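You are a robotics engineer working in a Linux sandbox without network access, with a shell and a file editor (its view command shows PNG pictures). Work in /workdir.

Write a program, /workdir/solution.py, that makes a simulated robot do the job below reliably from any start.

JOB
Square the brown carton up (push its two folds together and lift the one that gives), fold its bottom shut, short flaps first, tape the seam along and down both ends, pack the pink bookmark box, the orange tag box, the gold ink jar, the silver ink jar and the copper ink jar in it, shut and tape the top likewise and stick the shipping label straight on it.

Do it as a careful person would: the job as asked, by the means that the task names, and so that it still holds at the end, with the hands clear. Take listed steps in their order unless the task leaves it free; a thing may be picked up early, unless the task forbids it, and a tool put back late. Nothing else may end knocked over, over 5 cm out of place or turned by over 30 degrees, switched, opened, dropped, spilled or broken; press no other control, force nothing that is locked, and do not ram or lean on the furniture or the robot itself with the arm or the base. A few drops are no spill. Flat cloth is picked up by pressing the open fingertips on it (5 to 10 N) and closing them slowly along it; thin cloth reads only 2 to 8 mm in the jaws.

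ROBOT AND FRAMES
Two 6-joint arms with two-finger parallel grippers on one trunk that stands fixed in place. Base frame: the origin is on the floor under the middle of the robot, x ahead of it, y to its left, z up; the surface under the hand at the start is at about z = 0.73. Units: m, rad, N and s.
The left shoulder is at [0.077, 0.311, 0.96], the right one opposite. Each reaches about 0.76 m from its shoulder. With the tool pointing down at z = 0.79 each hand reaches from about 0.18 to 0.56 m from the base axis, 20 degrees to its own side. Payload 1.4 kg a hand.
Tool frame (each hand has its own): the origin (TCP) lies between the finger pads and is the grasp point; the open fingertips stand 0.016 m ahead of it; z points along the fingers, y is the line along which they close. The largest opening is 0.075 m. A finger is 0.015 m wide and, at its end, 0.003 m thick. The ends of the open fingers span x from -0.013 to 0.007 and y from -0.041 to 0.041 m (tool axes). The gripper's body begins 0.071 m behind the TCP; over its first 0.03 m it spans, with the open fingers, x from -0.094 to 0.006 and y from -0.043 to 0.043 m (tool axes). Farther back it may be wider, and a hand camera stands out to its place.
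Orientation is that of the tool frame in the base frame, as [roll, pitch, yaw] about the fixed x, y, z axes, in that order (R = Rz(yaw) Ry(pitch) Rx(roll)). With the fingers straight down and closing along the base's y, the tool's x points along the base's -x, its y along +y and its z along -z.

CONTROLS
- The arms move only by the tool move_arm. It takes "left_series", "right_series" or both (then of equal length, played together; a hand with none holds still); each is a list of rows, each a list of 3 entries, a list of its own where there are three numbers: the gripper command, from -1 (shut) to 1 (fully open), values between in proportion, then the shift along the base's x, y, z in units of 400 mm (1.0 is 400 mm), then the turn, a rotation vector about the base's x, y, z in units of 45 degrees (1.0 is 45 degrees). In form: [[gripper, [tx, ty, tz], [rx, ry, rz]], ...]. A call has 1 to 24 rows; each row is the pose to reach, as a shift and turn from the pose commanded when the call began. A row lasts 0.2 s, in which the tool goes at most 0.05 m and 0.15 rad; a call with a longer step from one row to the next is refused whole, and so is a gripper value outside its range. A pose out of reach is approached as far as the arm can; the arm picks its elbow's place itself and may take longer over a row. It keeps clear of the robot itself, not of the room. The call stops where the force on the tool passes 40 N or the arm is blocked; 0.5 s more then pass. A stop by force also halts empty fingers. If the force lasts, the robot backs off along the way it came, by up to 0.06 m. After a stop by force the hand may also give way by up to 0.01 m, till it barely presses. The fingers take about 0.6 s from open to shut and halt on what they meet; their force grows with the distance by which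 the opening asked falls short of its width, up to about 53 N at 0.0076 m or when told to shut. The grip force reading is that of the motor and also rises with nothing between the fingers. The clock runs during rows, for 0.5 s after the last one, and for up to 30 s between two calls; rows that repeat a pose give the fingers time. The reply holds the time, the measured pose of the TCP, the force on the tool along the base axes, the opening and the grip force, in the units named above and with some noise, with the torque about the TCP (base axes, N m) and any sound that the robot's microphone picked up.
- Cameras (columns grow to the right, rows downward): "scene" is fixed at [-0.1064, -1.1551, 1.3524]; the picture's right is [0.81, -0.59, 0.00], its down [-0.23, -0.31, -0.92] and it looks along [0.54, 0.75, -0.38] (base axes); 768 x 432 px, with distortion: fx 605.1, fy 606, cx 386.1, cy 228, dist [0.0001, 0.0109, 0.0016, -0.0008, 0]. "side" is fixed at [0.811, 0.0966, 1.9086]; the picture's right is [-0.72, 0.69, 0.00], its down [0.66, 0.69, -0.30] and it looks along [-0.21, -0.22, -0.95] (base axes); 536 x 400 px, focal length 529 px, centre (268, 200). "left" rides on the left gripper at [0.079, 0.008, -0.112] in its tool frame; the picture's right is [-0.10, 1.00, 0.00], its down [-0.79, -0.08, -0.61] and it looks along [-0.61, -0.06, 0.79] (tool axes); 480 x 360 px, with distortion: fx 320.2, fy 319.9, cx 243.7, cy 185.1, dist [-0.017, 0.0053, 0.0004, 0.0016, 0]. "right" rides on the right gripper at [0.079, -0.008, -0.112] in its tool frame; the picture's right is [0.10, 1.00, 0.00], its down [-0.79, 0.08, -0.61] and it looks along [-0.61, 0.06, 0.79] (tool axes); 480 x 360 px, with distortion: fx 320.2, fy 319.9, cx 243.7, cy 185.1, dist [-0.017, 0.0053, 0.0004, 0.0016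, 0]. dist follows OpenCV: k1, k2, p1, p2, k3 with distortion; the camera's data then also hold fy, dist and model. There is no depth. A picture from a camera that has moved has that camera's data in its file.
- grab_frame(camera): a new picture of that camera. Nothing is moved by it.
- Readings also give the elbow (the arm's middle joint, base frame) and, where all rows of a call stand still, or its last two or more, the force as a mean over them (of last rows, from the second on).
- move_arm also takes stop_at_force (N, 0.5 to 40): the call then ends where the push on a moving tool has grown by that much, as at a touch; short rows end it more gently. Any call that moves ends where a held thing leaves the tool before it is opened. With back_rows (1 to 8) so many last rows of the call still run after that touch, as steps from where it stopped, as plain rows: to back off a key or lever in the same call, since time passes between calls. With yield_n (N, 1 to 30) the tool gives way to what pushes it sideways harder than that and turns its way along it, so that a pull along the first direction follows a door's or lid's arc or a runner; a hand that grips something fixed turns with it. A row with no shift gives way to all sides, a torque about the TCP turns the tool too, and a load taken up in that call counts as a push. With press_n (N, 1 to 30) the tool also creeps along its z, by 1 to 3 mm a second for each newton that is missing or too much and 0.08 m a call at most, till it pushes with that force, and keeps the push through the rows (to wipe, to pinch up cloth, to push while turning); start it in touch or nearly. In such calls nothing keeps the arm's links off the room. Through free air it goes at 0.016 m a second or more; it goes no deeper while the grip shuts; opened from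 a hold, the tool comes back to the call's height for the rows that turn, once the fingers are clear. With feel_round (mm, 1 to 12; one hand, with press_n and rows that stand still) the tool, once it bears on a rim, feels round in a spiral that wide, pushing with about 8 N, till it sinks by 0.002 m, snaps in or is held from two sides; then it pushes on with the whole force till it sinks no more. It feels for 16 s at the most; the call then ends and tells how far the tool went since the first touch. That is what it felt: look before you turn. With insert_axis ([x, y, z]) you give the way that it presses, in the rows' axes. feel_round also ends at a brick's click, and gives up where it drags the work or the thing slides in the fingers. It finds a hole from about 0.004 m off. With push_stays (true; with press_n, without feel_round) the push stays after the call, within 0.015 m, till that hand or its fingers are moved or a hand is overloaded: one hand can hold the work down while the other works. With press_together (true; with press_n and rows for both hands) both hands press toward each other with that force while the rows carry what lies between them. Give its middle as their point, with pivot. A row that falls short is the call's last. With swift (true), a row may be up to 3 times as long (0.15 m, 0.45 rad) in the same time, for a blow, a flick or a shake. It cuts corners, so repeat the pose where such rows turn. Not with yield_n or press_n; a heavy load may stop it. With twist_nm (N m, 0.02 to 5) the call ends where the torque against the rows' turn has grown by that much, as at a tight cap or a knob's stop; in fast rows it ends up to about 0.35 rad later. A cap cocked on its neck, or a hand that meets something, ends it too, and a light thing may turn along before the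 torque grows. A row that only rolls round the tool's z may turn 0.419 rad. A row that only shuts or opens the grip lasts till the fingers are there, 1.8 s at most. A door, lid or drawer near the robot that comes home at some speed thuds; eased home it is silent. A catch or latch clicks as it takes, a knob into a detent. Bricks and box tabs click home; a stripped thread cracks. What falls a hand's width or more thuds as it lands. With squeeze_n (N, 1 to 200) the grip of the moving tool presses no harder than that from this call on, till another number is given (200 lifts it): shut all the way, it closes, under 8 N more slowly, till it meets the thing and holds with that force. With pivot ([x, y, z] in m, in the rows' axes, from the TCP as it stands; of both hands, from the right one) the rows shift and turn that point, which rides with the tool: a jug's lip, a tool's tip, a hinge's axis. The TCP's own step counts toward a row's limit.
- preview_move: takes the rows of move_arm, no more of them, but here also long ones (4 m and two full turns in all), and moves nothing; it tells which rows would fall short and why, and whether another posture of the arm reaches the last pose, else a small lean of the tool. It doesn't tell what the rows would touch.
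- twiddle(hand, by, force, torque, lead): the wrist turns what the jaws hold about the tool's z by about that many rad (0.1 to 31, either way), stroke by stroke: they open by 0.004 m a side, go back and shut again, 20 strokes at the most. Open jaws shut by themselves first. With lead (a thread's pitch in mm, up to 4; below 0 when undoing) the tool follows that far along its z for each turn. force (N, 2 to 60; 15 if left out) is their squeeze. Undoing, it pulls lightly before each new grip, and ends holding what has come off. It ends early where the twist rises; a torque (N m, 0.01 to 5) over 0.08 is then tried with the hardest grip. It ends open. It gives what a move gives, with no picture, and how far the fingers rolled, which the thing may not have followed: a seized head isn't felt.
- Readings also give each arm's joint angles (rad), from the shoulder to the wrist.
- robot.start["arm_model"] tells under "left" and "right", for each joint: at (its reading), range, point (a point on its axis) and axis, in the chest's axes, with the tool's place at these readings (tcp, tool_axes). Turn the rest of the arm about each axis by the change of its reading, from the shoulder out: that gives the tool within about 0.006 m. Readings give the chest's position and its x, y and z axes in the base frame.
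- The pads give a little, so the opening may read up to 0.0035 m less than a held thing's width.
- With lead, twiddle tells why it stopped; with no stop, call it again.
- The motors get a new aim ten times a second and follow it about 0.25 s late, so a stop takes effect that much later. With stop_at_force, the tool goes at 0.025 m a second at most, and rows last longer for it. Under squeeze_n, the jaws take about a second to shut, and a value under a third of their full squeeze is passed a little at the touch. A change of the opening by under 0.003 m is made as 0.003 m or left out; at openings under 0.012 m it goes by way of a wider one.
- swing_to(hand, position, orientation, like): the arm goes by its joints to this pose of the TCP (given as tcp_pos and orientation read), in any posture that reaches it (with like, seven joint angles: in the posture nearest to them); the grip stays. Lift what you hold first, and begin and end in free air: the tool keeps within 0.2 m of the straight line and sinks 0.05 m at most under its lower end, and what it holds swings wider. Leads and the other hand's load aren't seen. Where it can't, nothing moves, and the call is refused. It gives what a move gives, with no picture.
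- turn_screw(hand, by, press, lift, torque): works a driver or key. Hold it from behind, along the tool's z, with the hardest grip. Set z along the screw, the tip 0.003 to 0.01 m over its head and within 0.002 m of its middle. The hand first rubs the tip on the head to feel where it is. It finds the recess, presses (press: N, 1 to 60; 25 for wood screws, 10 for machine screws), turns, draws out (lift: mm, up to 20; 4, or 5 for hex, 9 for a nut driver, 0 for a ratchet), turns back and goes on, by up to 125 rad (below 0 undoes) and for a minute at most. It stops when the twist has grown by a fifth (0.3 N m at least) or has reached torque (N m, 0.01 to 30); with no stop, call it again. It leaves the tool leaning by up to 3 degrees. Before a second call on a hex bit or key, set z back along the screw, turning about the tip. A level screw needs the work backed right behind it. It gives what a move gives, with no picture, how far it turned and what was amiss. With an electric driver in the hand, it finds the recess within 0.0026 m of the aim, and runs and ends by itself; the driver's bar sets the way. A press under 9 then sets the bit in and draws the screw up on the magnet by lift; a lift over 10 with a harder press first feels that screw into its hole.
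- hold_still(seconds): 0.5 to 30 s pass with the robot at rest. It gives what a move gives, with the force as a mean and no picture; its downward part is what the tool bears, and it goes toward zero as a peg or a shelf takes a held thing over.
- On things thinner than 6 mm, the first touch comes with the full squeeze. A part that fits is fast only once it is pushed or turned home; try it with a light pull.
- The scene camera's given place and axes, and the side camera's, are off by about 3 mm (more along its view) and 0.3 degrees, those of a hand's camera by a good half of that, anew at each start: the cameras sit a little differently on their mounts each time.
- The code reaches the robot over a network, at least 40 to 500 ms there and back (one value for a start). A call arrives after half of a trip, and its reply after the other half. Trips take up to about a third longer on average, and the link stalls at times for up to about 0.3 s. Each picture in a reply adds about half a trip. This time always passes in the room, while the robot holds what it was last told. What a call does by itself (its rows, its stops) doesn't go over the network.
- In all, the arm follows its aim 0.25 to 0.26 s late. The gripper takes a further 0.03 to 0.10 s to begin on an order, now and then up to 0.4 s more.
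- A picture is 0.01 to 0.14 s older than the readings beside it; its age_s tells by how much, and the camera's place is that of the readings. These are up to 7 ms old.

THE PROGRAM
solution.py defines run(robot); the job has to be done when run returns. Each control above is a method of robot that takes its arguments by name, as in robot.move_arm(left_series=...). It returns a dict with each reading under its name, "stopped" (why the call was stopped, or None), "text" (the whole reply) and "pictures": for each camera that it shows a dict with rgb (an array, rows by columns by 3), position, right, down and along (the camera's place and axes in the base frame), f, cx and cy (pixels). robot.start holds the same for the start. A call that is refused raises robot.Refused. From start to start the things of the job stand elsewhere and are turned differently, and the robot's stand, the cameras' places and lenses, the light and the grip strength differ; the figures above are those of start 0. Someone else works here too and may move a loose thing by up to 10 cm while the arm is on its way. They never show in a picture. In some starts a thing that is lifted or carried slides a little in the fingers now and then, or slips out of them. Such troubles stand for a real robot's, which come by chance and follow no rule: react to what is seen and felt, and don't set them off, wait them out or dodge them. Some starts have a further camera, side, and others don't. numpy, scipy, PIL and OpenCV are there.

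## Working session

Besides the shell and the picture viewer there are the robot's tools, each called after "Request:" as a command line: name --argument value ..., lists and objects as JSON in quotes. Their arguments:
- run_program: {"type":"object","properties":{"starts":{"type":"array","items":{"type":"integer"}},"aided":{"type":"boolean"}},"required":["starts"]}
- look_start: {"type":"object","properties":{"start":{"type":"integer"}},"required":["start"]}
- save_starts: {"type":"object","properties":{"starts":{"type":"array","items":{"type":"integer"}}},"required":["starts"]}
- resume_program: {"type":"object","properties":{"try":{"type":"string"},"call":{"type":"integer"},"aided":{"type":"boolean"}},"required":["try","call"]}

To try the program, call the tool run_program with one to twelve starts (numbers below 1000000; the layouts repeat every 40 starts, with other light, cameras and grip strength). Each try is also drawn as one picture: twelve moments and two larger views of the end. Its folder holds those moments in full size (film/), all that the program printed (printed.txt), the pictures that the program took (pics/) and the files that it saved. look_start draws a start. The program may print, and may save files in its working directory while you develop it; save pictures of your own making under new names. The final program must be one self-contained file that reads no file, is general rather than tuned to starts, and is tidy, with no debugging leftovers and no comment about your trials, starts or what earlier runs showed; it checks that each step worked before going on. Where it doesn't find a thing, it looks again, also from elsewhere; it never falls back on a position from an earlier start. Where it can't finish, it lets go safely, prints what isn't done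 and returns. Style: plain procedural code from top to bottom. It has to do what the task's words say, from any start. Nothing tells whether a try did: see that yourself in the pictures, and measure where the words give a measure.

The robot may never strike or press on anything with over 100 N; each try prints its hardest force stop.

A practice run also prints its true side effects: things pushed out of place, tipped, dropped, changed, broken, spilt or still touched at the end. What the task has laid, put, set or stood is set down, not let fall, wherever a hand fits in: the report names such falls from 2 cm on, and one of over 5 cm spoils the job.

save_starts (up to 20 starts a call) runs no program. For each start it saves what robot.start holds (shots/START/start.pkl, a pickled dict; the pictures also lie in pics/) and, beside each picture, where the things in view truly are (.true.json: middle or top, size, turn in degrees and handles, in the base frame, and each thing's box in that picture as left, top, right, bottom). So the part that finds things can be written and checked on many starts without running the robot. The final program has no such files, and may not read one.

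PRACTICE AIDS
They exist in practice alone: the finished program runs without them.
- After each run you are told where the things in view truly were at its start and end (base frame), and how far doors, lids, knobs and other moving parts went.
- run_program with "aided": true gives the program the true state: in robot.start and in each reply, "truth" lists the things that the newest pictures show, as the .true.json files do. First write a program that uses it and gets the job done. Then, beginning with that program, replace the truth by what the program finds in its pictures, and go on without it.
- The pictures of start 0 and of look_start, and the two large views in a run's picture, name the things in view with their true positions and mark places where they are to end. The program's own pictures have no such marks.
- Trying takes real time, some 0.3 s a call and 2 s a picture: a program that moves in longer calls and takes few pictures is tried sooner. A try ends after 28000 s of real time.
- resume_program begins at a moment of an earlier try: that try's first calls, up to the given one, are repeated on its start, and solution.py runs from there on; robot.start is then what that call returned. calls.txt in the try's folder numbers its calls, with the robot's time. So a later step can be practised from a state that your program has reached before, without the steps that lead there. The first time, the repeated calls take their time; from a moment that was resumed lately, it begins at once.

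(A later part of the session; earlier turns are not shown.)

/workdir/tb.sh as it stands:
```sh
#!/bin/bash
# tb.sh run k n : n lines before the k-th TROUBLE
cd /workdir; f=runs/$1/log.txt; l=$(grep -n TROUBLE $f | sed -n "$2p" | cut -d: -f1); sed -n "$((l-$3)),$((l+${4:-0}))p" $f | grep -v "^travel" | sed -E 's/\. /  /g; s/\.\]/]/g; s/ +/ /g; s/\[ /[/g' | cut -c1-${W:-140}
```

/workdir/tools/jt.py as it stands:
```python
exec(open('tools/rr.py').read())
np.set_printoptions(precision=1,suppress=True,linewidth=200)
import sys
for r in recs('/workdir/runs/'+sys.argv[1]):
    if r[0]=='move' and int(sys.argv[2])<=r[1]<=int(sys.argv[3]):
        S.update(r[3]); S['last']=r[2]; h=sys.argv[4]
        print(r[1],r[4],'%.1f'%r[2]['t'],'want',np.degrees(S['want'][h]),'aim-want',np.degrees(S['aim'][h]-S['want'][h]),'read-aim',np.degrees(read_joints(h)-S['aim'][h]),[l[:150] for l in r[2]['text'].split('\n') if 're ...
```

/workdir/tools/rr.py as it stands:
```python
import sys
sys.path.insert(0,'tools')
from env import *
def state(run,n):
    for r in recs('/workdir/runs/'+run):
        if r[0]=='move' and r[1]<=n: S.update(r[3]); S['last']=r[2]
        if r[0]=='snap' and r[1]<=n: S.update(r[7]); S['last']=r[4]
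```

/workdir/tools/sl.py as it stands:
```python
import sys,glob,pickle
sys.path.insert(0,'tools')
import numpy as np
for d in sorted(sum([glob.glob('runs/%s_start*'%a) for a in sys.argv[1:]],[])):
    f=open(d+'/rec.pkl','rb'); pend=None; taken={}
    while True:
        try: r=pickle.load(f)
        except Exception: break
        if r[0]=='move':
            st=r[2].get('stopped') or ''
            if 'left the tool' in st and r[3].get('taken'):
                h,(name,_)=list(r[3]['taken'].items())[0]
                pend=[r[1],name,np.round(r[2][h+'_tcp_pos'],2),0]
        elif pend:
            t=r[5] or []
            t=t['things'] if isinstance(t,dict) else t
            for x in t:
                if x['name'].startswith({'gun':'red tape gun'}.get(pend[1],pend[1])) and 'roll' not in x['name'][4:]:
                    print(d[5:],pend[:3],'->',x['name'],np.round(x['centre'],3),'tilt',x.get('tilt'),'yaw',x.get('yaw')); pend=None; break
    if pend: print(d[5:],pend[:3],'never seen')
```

```bash
cd /workdir && python3 tools/sl.py 124 2>&1 | tail -30; W=150 ./tb.sh 124_start400 3 6 60 | cut -c1-150
```

```text
124_start400 [569, 'gold', array([ 0.33, -0.03,  0.82])] -> gold ink jar [ 0.345 -0.019  0.75 ] tilt 0 yaw -180.0
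124_start400 [799, 'gun', array([ 0.42, -0.64,  0.82])] -> red tape gun [ 0.425 -0.592  0.759] tilt 0 yaw 46.0
124_start400 [843, 'gun', array([ 0.46, -0.6 ,  0.89])] -> red tape gun [ 0.493 -0.609  0.759] tilt 0 yaw 78.0
124_start404 [519, 'gold', array([ 0.35, -0.05,  0.83])] -> gold ink jar [ 0.36  -0.055  0.75 ] tilt 0 yaw -166.0
124_start411 [199, 'gun', array([ 0.4 , -0.65,  0.81])] -> red tape gun [ 0.426 -0.632  0.759] tilt 0 yaw 11.0
124_start411 [536, 'gold', array([0.45, 0.1 , 0.82])] -> gold ink jar [0.431 0.091 0.754] tilt 0 yaw -93.0
124_start411 [1109, 'gun', array([ 0.44, -0.67,  0.84])] -> red tape gun [ 0.444 -0.647  0.759] tilt 0 yaw 38.0
 #795 r [402 -629 759] e [2 3 1] F [-0 -0 1] w49.9/0 
 #796 r [403 -630 746] e [3 1 3] F [-1 -0 1] w49.9/0 
 #797 r [399 -630 741] e [-1 2 -2] F [-3 5 -0] w49.9/0 
 #798 r [399 -630 741] e [-1 2 -2] F [-2 4 2] w21.8/53 
 #799 r [410 -626 799] e [10 6 16] F [-0 -0 0] w0.0/40 stopped in row 5 (right hand): the held thing left the tool; the comma
 #800 l [402 -144 830] e [-10 4 -6] F [-4 6 11] w49.8/0 
TROUBLE 800 the tape gun slipped from the fingers
 #801 r [410 -626 799] e [-0 0 -0] F [0 -0 -0] w0.0/40 
 #802 r [409 -625 823] e [-1 1 -6] F [0 0 -1] w0.0/40 
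 #803 l [406 -148 834] e [-9 3 -5] F [-4 5 11] w64.3/0 
 #804 l [389 -122 881] e [-1 4 -9] F [2 -3 -1] w64.8/0 
 #805 l [390 -122 888] e [0 4 -12] F [0 1 -3] w64.8/0 
 #806 l [382 359 984] e [-3 2 -6] F [4 0 1] w64.8/0 
 #807 r [358 -440 990] e [-1 -0 0] F [2 -1 2] w0.0/40 
STEP shutting and taping the top 807 1509.8
aim right 0.1 [0.35 0.41 -0.84] 0.36
 #808 r [371 -276 1025] e [-1 -1 1] F [3 1 1] w0.0/40 
 #810 r [358 -439 988] e [-1 0 -2] F [-2 2 -2] w0.0/39 
aim left 0.0 [0.23 -0.77 -0.59] 0.44
 #811 l [381 12 1011] e [-3 -1 -5] F [-3 3 -2] w0.0/41 
 see #813 0 ['sc', 'le', 'ri'] found 0.87 [455 -201 783] yaw 135 open 90 [90 90 90 90 53 96 54 81] ERR [0 0 1] rot [-0 -0 -0] open 0 flaps [90 90 90 9
 #814 l [382 360 985] e [-3 2 -5] F [2 -0 2] w0.0/41 
 fit gun [0.449 -0.5602 45.3428] found 0.85 doubt 3.2 [('side', 224), ('scene', 216)] ERR 0 0 -1
 fit gun [0.4412 -0.5514 175.4525] found 0.59 doubt 9.5 [('side', 264), ('scene', 182)] ERR -7 9 129
 fit gun [0.4386 -0.5622 295.3926] found 0.58 doubt 9.3 [('side', 266), ('scene', 182)] ERR -10 -2 -111
aim right 0.3 [0.18 -0.11 -0.98] 0.34
 #817 r [384 -554 936] e [-0 1 -0] F [-4 2 -1] w0.0/40 
 fit gun [0.4478 -0.5626 45.2449] found 0.89 doubt 2.2 [('right', 764)] ERR -1 -2 -1
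 fit gun [0.4397 -0.5539 178.9542] found 0.57 doubt 4.0 [('right', 629)] ERR -9 7 133
 fit gun [0.4368 -0.5626 281.3479] found 0.63 doubt 7.8 [('side', 269), ('right', 228)] ERR -12 -2 -125
aim left 0.0 [0.23 -0.77 -0.59] 0.44
 #819 l [381 14 961] e [-4 0 -5] F [-3 3 -2] w0.0/40 
 see #821 0 ['sc', 'le'] found 0.77 [454 -202 783] yaw 135 open 90 [90 90 90 90 52 96 54 81] ERR [-0 -1 1] rot [0 -0 -0] open 0 flaps [90 90 90 90 52 
 #822 l [383 361 983] e [-2 3 -7] F [2 0 1] w0.0/41 
 #823 l [395 -155 910] e [-5 2 -5] F [-2 4 -0] w75.0/0 
 #824 l [402 -157 919] e [2 -1 4] F [-3 4 -2] w75.0/0 
 #825 l [400 -156 916] e [0 -0 2] F [0 -1 2] w75.0/0 
 #826 l [397 -153 882] e [-0 -0 -2] F [0 -0 2] w75.0/0 
 press 0.048 [-0 -1 -2]
 #827 l [402 -143 861] e [-3 2 -5] F [-2 0 3] w75.0/0 
 press 0.03 [-4 -0 -5]
 #828 l [408 -142 851] e [-2 1 -3] F [-0 0 6] w68.2/1 
 press 0.018 [0 -1 -3]
 #829 l [409 -145 842] e [-0 -0 -2] F [-0 0 8] w58.2/1 
 press 0.008 [2 0 -2]
 #830 l [408 -142 831] e [3 4 -4] F [0 1 10] w50.2/0 
 press 0 [0 6 -4]
 #831 l [408 -142 830] e [5 6 -6] F [-1 3 9] w50.2/0 
 press 0 [-0 5 -6]
 see #832 0 ['sc'] found 0.79 [454 -202 783] yaw 135 open 90 [90 90 90 90 84 90 124 108] ERR [-0 -2 1] rot [0 -0 0] open 0 flaps [90 90 90 90 88 92 90
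MARK shut 833
 #834 r [404 -591 865] e [-5 46 67] F [-3 4 -1] w49.9/0 
 #835 r [408 -638 800] e [-1 -1 2] F [-3 6 0] w49.9/0 
 #836 r [413 -640 801] e [4 -3 3] F [-2 2 0] w49.9/0 
 fit gun [0.4426 -0.5618 45.4847] found 0.89 doubt 1.8 [('right', 1153)] ERR -6 -1 -1
 #838 r [406 -637 761] e [2 -1 3] F [0 0 1] w49.9/0 
```

```bash
cd /workdir && ls && wc -l src/*.py exp/*.py solution.py && W=170 ./tb.sh 124_start400 5 40
```

```text
__pycache__
cl.sh
exp
last.sh
lg.sh
m.sh
mk.sh
mv.sh
old
pics
r.sh
runs
sees.sh
shots
solution.py
sq.sh
src
start0
tb.sh
tools
v
   613 src/base.py
    75 src/carton.py
    74 src/dbg.py
   245 src/flaps.py
   212 src/gun.py
   136 src/label.py
    74 src/main.py
   191 src/pack.py
   264 src/see.py
   230 src/square.py
   142 src/survey.py
   273 src/things.py
   116 src/turn.py
    10 exp/a1.py
     7 exp/a10.py
    10 exp/a2.py
    16 exp/a3.py
    33 exp/a4.py
    13 exp/a5.py
    13 exp/a6.py
    14 exp/a7.py
     8 exp/a8.py
    20 exp/a9.py
    19 exp/c1.py
    10 exp/c2.py
    53 exp/common.py
    23 exp/e1.py
    36 exp/e2.py
    19 exp/e3.py
    35 exp/e4.py
    23 exp/e5.py
    27 exp/f1.py
    63 exp/fs.py
     8 exp/full.py
    13 exp/g1.py
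    28 exp/g2.py
    20 exp/g3.py
    26 exp/oor.py
    20 exp/p1.py
    23 exp/pf.py
     8 exp/res.py
    25 exp/s1.py
    10 exp/s2.py
    15 exp/s3.py
    37 exp/s4.py
    44 exp/s5.py
    43 exp/s6.py
    38 exp/s7.py
    40 exp/s8.py
    49 exp/s9.py
     7 exp/sq.py
    32 exp/sq_edge.py
    37 exp/sq_t.py
     8 exp/sqx.py
    10 exp/t1.py
    22 exp/tp.py
    72 exp/view.py
    45 exp/x1.py
  2706 solution.py
  6483 total
 #846 r [455 -599 902] e [-1 1 -5] F [0 -0 -2] w0.0/41 
 #847 l [408 -147 833] e [2 4 -7] F [-1 2 10] w65.3/0 
 #848 l [375 -116 872] e [-6 11 -18] F [3 -3 -0] w65.3/0 
 #849 l [375 -114 882] e [-6 12 -18] F [0 1 -2] w65.3/0 
 #850 l [372 368 983] e [-13 11 -7] F [2 -0 1] w65.3/0 
anchor left
 #851 l [375 358 984] e [-10 1 -6] F [2 1 1] w65.3/0 
 #852 r [358 -439 993] e [-1 1 3] F [3 -2 2] w0.0/41 
STEP shutting and taping the top 852 1595.9
aim right 0.1 [0.35 0.41 -0.84] 0.36
 #853 r [371 -275 1025] e [-2 0 1] F [2 -0 2] w0.0/41 
 #855 r [359 -439 987] e [-0 1 -3] F [-2 2 -1] w0.0/40 
aim left 0.0 [0.23 -0.77 -0.59] 0.44
 #856 l [380 11 1016] e [-4 -2 -1] F [-3 3 -2] w0.0/41 
 see #858 0 ['sc', 'le', 'ri'] found 0.86 [453 -201 783] yaw 135 open 90 [90 90 90 90 53 96 55 88] ERR [1 0 1] rot [0 -0 -0] open 0 flaps [90 90 90 90 52 92 53 87]
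 #859 l [383 358 990] e [-1 1 0] F [2 1 1] w0.0/40 
 fit gun [0.4966 -0.5673 77.3593] found 0.82 doubt 3.2 [('side', 233), ('scene', 212)] ERR 0 3 -1
 fit gun [0.4953 -0.573 25.9527] found 0.65 doubt 9.8 [('side', 247), ('scene', 210)] ERR -1 -3 -52
 fit gun [0.4898 -0.5746 330.6081] found 0.57 doubt 9.8 [('side', 260), ('scene', 189)] ERR -6 -5 -107
aim right 0.3 [0.18 -0.11 -0.98] 0.34
 #862 r [387 -556 936] e [1 2 0] F [-3 1 -1] w0.0/40 
 fit gun [0.4948 -0.5706 77.6978] found 0.90 doubt 2.3 [('right', 751)] ERR -1 -1 -0
 fit gun [0.4834 -0.5735 277.4523] found 0.69 doubt 9.2 [('right', 275), ('side', 269)] ERR -13 -4 -161
 fit gun [0.4872 -0.5649 172.1141] found 0.58 doubt 9.8 [('right', 630)] ERR -9 5 94
shift gun cost 2.7 ((-1, -30, 0), 0)
 #864 r [499 -654 798] e [-4 0 0] F [-6 2 0] w49.8/0 
 #865 r [504 -654 803] e [2 0 5] F [-5 2 0] w49.8/0 
 fit gun [0.4975 -0.5711 77.8833] found 0.75 doubt 1.9 [('right', 975)] ERR 1 -1 -0
 #867 r [508 -657 781] e [3 -2 23] F [-6 4 4] w49.9/1 
 #868 r [508 -659 781] e [3 -5 38] F [-6 4 8] w49.9/1 
 #869 r [507 -660 779] e [2 -6 36] F [-5 7 17] w50.1/2 
 #870 r [506 -669 779] e [1 -15 36] F [-4 3 16] w0.0/26 
TROUBLE 870 the fingers missed the tape gun
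```

```bash
cd /workdir && cat src/gun.py
```

```text
# ---------------------------------------------------------------- the tape gun

ROLLER, ROLLER_RADIUS = vec(0.104, -0.051, 0), 0.012
GUN_BALLS = np.array([[0, 0, 0, 0.056], [0.104, -0.051, 0.013, 0.014], [0.104, -0.051, -0.013, 0.014], [0.08, -0.035, 0, 0.024]]
                     + [[x, -0.025, 0, 0.018] for x in (-0.125, -0.15, -0.175)])


def lying_gun(x):
    """The gun's frame: the roll's middle, x along the handle to the nose, z along the roll's axis."""
    return placed(x, TABLE + 0.029)


def gun_hold(side, slant, tilt=0):
    """The tool's pose on the handle, in the gun's frame; its camera is toward the nose where side is 1."""
    return tip_at(vec(-0.08, -0.025, 0) - 0.016 * rot(EX, tilt) @ EZ, rot(EX, tilt) @ rot(EY, -slant) @ frame(-EZ, side * EX))


def gun_at(roller, toward, lean):
    """The gun in use: its handle leans from upright by lean, toward the end where the tape is torn off."""
    G = rot(cross(toward, EZ), lean) @ np.stack([-EZ, toward, cross(toward, EZ)], 1)
    return roller - G @ ROLLER, G


def beyond(outer, inner):
    """The frame in which inner is the pose that outer is in the base frame."""
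    R = outer[1] @ inner[1].T
    return outer[0] - R @ inner[0], R


def grasp_gun(side, slant, tilt=0):
    """Takes the gun by its handle and lifts it a little, unless it has been moved. Taken with a tilt, it comes to lie square in the fingers."""
    open_to('right', 0.05)
    travel('right', shifted(within(lying_gun(S['at']['gun']), gun_hold(side, slant, tilt)), 0.055 * EZ))
    settle('right', tries=1)
    if not recheck('gun', 'right'):
        return False
    start = within(lying_gun(S['at']['gun']), gun_hold(side, slant, tilt))
    must(room('right', *shifted(start, 0.055 * EZ)) > 0.05, 'the tape gun is out of reach')
    go('right', shifted(start, 0.015 * EZ), step=0.02)
    go('right', start, step=0.005)
    settle('right', tries=1)
    must(0.015 < grip('right', 0, rows=5, squeeze_n=200) < 0.028 + abs(tilt) / 4000, 'the fingers missed the tape gun')
    S['hold'], S['taken']['right'] = beyond((np.zeros(3), np.eye(3)), gun_hold(side, slant)), ('gun', start)
    S['held']['right'] = np.c_[S['hold'][0] + GUN_BALLS[:, :3] @ S['hold'][1].T, GUN_BALLS[:, 3]]
    S['load']['right'] = np.r_[S['hold'][0] + S['hold'][1] @ vec(-0.01, -0.015, 0), 4.5]
    S['things'].pop('gun')
    must(go('right', shifted(start, (0.04 + abs(tilt) / 1000) * EZ), step=0.015), 'the tape gun slipped from the fingers')
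    return True


def drop_gun(x):
    """Lays the gun down at a place and turn."""
    end = beyond(lying_gun(x), S['hold'])
    travel('right', shifted(end, 0.04 * EZ))
    go('right', shifted(end, 0.012 * EZ), step=0.02)
    S['load']['right'] = np.zeros(4)
    go('right', end, step=0.004)
    grip('right', 0.05)
    let_off('right')
    go('right', shifted(end, 0.055 * EZ))
    note('gun', x)


def taping_room(x):
    """How far the joints stay from their ends when the gun is lifted from a place with the hold for taping."""
    return room('right', *shifted(within(lying_gun(x), gun_hold(1, 22)), 0.055 * EZ))


def shift_gun(x):
    """Brings the gun to a place and turn, unless it lies about there; where no one hold will do for the whole turn, in stages."""
    if 'gun' not in S['things']:
        seek('gun', [picture(name) for name in S['fixed']])
    for _ in range(6):
        now, boxes, ways = S['at']['gun'], obstacles('gun')[1:], []
        turn = wrap(x[2] - now[2])
        if np.linalg.norm((now - x)[:2]) < 0.02 and abs(turn) < 8 and (taping_room(now) > 0.1 or x is S['home']):
            return
        for extra, rest in [(0, 0)] + [(15 + abs(rest) / 10, rest) for rest in range(-120, 121, 20) if 0 < abs(rest) < abs(turn) - 10]:
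            there = lying_gun(x - rest * EZ)
            if not rest or (gaps(there[0] + GUN_BALLS[:, :3] @ there[1].T, boxes) - GUN_BALLS[:, 3]).min() > 0.02:
                for hold in [(side, slant, tilt) for side in (-1, 1) for slant in (-30, -15, 0, 12, 22, 32, 45) for tilt in range(-30, 31, 10)]:
                    ends = within(lying_gun(now), gun_hold(*hold)), within(there, gun_hold(*hold[:2]))
                    ways.append((extra + abs(hold[1] - 22) / 30 + abs(hold[2]) / 3, [shifted(end, rise * EZ) + (hold, rest) for end in ends for rise in (0.005, 0.055)]))
        way, cost = easiest('right', ways, boxes, 0.05)
        log('shift gun', 'cost %.1f' % cost, way[0][2:])
        if cost > 80:
            del S['things']['gun']
            raise Trouble('the tape gun is out of reach')
        if grasp_gun(*way[0][2]):
            drop_gun(x - way[0][3] * EZ)
            recheck('gun', 'right')
    raise Trouble('the tape gun does not come to lie where it should')


def gun_rest():
    """Where the gun lies between its uses, so that it can be taken the right way round for taping."""
    places = [vec(max(0.45 - nearer, S['edge'] + 0.08), min(-0.56 + nearer, bench()[0][1] - 0.31), 45) for nearer in np.arange(0, 0.07, 0.01)]
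    return max(places, key=lambda x: min(taping_room(x), 0.3))


def roller_to(place, lean, force, **kw):
    along = seam(S['carton'], 0)[1]
    if not go('right', beyond(gun_at(place, along, lean), S['hold']) + (force,), **kw):
        raise Trouble('the tape gun was stopped')
    return tip('right') - place


def roll_face(start, ahead, into, stations):
    """Rolls along a face of the carton through stations of distance, lean and force. Gives the start anew, on the face as it was felt."""
    for gone, lean, force in stations:
        sunk = roller_to(start + gone * ahead, lean, force * into, step=0.012) @ into
        log('     off %.0f' % (1000 * gone), (1000 * (tip('right') - start - gone * ahead) @ shaft(S['carton'])[0]).round(0))
        must(sunk < 0.025, 'the tape gun has left the carton')
        start = start + np.sign(sunk) * np.clip(abs(sunk) - 0.003, 0, 0.008) * into
    return start


def round_edge(edge, ahead, into, lean, force, fall, clear):
    """Creeps on till the roller sinks round an edge by fall, or is clear of it, and gives the start on the next face.
    Close to the edge it presses only with this force, since the soft arm leaps round it and a long leap tears the tape."""
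    for gone in np.arange(-0.018, 0.036, 0.0045):
        close = (tip('right') - edge) @ ahead > -0.015
        sunk = roller_to(edge + gone * ahead, lean, (force if close else 4.5) * into, step=0.012) @ into
        past = (tip('right') - edge) @ ahead
        log('     edge %.0f past %.0f sunk %.0f' % (1000 * gone, 1000 * past, 1000 * sunk), close)
        if sunk > fall or past > clear:
            return edge + past * ahead + ROLLER_RADIUS * into
    raise Trouble('the tape gun did not come round the carton\'s edge')


def tape(end):
    """One stroke: up the far wall, along the seam and down the near wall, where the tape is torn off."""
    must(grasp_gun(1, 22) or grasp_gun(1, 22), 'the tape gun keeps moving')
    middle, along = seam(S['carton'], end)
    S['point']['right'] = S['hold'][0] + S['hold'][1] @ ROLLER
    across = cross(EZ, along)
    start = middle + (LONG / 2 + CARD + ROLLER_RADIUS) * along + 0.004 * across - 0.055 * EZ
    travel('right', beyond(gun_at(vec(*gun_rest()[:2], TABLE + 0.05) + 0.06 * EY, heading(-95), -5), S['hold']))
    travel('right', beyond(gun_at(start + 0.05 * along + 0.005 * EZ, along, -5), S['hold']))
    roller_to(start + 0.03 * along - 0.006 * EZ, -10, 0 * EZ, step=0.02)
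    settle('right', tries=1)
    roller_to(start + 0.01 * along - 0.004 * EZ, -10, 0 * EZ, step=0.008, rest=0)
    start = roll_face(start, EZ, -along, [(0.004, -10, 5), (0.019, -10, 5)])
    S['heard'] = ''
    start = roll_face(start, EZ, -along, [(0.031, -10, 5)])
    start = round_edge(start + 0.055 * EZ, EZ, -along, -9, 2.2, 0.015, 0.015)
    start = roll_face(start + 0.003 * across, -along, -EZ, [(0.007, -3, 5), (0.016, 0, 8), (0.035, 8, 8), (0.07, 10, 8), (0.113, 12, 8)])
    lift_off('left', 0.03 * EZ - 0.01 * along)
    stroke = [beyond(gun_at(middle - s * along + z * EZ, along, lean), S['hold']) for s, z, lean in ((0, 0.012, 12), (0.06, 0.012, 32), (0.12, 0.012, 50), (0.13, -0.06, 54))]
    bear('left', [middle + s * along + 0.058 * across for s in (-0.045, -0.03, -0.015)], 16, [joints('right', *pose) for pose in stroke])
    mark('steady')
    start = roll_face(start, -along, -EZ, [(0.143, 23, 8), (0.173, 35, 8), (0.198, 45, 7)])
    start = round_edge(start - (LONG + 0.005) * along - 0.004 * across, -along, -EZ, 47, 4, 0.007, 1)
    torn, trailing = 'snap' in S['heard'], 0
    for depth, lean in ((0.009, 50), (0.015, 53), (0.025, 54), (0.037, 54), (0.05, 54)):
        place = start - (depth + trailing) * EZ
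        miss = roller_to(place, lean, 5 * along, step=0.012)
        trailing = np.clip(miss[2] - 0.003, 0, 0.015)
        must(max(miss @ along, miss[2]) < 0.025, 'the tape gun did not come round the carton\'s edge')
        log('     near', depth, (1000 * miss @ shaft(S['carton'])[0]).round(0), 'F', (S['last']['right_wrist_force'] @ shaft(S['carton'])[0]).round(0))
    roller_to(place - 0.004 * along, 54, 0 * EZ, rest=0)
    go('right', shifted(goal('right'), 0.015 * EZ - 0.046 * along), step=0.008)
    go('right', shifted(goal('right'), 0.09 * EZ))
    lift_off('left')
    S['point']['right'] = TIP
    log('heard', S['heard'].replace('None', ''))
    park('left')
    drop_gun(gun_rest())
    must(not torn, 'the tape tore')


def tape_shows(view, at, along, across):
    """Whether a strip as wide as the tape stands out by its hue near a place on the carton; None where the view does not show that place."""
    points = at + np.arange(-24, 25)[:, None] * 0.002 * across + vec(-0.004, 0, 0.004)[:, None, None] * along
    if not in_sight(view, points[1], []).all():
        return None
    hue = sample(view['hues'], pixels(view, points)[0]).mean(0) * vec(1.3, 0.7)
    rises = np.array([[(hue[m + side * np.arange(5, 10)] - hue[m + side * np.arange(14, 19)]).mean(0) for m in range(18, 31)] for side in (-1, 1)])
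    return bool((rises[0] * rises[1]).sum(1).max() > 0.07 ** 2)


def check_tape(end):
    """Looks at the seam and at both ends of the carton, each with the nearer hand."""
    (middle, along), views = seam(S['carton'], end), [picture('scene')]
    across = cross(EZ, along)
    for hand, out in (('right', along), ('left', -along)):
        open_to(hand, 0.075)
        aim_camera(hand, middle + LONG / 2 * out - 0.02 * EZ, -out - 0.8 * EZ, 0.27)
        views.append(picture(hand))
        park(hand)
        wall = [tape_shows(views[-1], middle + (LONG / 2 + CARD) * out - depth * EZ, EZ, across) for depth in (0.018, 0.032)]
        log('  tape wall', hand, wall)
        must(False not in wall, 'the tape does not run down both ends')
    top = [[tape_shows(view, middle + s * along, along, across) for view in views] for s in np.linspace(-0.09, 0.09, 7)]
    log('  tape top', top)
    must(sum(False in spot[:2] and True not in spot for spot in top) < 3, 'the tape does not cover the seam')


def seal(end):
    """Folds the end that is up shut and tapes it."""
    folded = [k for k in 4 * end + np.array([0, 2, 1, 3]) if S['carton']['flaps'][k] >= 25]
    if folded:
        view_carton(folded)
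    shift_gun(gun_rest())
    stand(end, 1.2)
    fold_flaps(end)
    mark('shut')
    tape(end)
    view_carton()
    check_tape(end)
```

```bash
cd /workdir && grep -n "shift gun" runs/12[34]_start*/log.txt | sed 's/.*cost//' | awk '{$1=""; print}' | sort | uniq -c | sort -rn | head -40; W=170 ./tb.sh 124_start400 6 14;  W=170 ./tb.sh 124_start400 7 14; python3 tools/jt.py 124_start400 863 870 right
```

```text
     46  ((-1, 22, 0), 0)
      2  ((1, 22, 0), 0)
      2  ((-1, -30, 0), 0)
      2  ((-1, -30, -20), 0)
      2  ((-1, -30, -10), 0)
      1  ((-1, 32, 0), 0)
      1  ((-1, 22, -10), 0)
      1  ((-1, 12, 0), 0)
      1  ((-1, -15, -30), 0)
 fit gun [0.5191 -0.5888 78.9305] found 0.69 doubt 1.9 [('right', 1539)] ERR -3 -3 1
 fit gun [0.534 -0.5451 76.3209] found 0.47 doubt 4.7 [('right', 499)] ERR 12 41 -2
 fit gun [0.5242 -0.5891 76.5731] found 0.69 doubt 2.0 [('right', 978)] ERR 2 -3 -1
shift gun cost 6.0 ((-1, -30, -10), 0)
 #887 r [532 -668 788] e [1 5 -10] F [-4 0 0] w49.8/0 
anchor right
 #888 r [532 -669 789] e [1 3 -9] F [-4 2 -1] w49.8/0 
 #889 r [528 -676 789] e [-3 -3 -9] F [6 -3 -2] w49.8/0 
 fit gun [0.5215 -0.5892 77.6305] found 0.75 doubt 1.9 [('right', 846)] ERR -1 -3 -0
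 #891 r [535 -681 785] e [3 -7 27] F [-6 3 5] w49.8/0 
 #892 r [537 -686 785] e [6 -12 42] F [-9 5 8] w49.8/0 
 #893 r [539 -682 783] e [7 -9 40] F [-5 4 17] w49.8/0 
 #894 r [541 -683 777] e [9 -10 34] F [-8 4 14] w0.0/41 
TROUBLE 894 the fingers missed the tape gun
 fit gun [0.5497 -0.5977 77.3236] found 0.74 doubt 1.9 [('right', 1084)] ERR 0 -2 -1
 fit gun [0.55 -0.5977 77.2754] found 0.75 doubt 1.9 [('right', 1028)] ERR 1 -2 -1
 fit gun [0.5543 -0.5558 78.9047] found 0.38 doubt 3.3 [('right', 354)] ERR 5 40 1
shift gun cost 9.4 ((-1, -30, -20), 0)
 #911 r [568 -680 805] e [6 2 6] F [-5 2 1] w50.2/0 
anchor right
 #912 r [570 -681 807] e [9 1 8] F [0 -0 0] w50.2/0 
 #913 r [561 -680 793] e [-1 2 -6] F [6 -1 1] w50.2/0 
 fit gun [0.5478 -0.6009 77.0545] found 0.77 doubt 1.8 [('right', 721)] ERR -0 -5 -1
 #915 r [568 -692 792] e [8 -6 33] F [-3 4 7] w50.2/0 
 #916 r [572 -695 793] e [13 -9 49] F [-9 5 12] w50.2/0 
 #917 r [574 -695 791] e [15 -9 47] F [-9 5 22] w49.9/0 
 #918 r [577 -696 781] e [17 -11 37] F [-5 3 17] w0.0/32 
TROUBLE 918 the fingers missed the tape gun
864 ['right'] 1624.1 want [ -26.3   73.    37.5   62.9  -26.9 -101.5] aim-want [-0.4  1.  -1.   1.  -1.1 -0.8] read-aim [ 0.3 -2.7  4.4 -2.9  1.2  1.4] []
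865 ['right'] 1625.1 want [ -26.3   73.    37.5   62.9  -26.9 -101.5] aim-want [ 0.4  2.4 -3.7  2.5 -1.1 -1.3] read-aim [-0.2 -3.3  4.6 -3.4  0.8  1.2] []
867 ['right'] 1626.8 want [ -26.2   77.8   36.9   58.6  -26.8 -101.6] aim-want [ 0.5  2.2 -3.3  0.3 -1.  -1.2] read-aim [-0.  -3.8  2.6  1.2 -1.3  1.1] []
868 ['right'] 1628.4 want [ -26.2   79.6   36.8   57.   -26.8 -101.6] aim-want [ 0.5  2.1 -3.2  0.3 -1.  -1.2] read-aim [ 0.3 -5.   2.9  1.7 -3.5  1. ] []
869 ['right'] 1629.4 want [ -26.2   79.6   36.8   57.   -26.8 -101.6] aim-want [-0.8  4.4 -1.2 -1.3  4.2  0.4] read-aim [ 1.4 -7.1  0.7  3.4 -8.6 -0.2] []
870 ['right'] 1631.5 want [ -26.2   79.6   36.8   57.   -26.8 -101.6] aim-want [-0.8  4.4 -1.2 -1.3  4.2  0.4] read-aim [ 0.5 -7.3  1.4  1.1 -8.4  0. ] []
```

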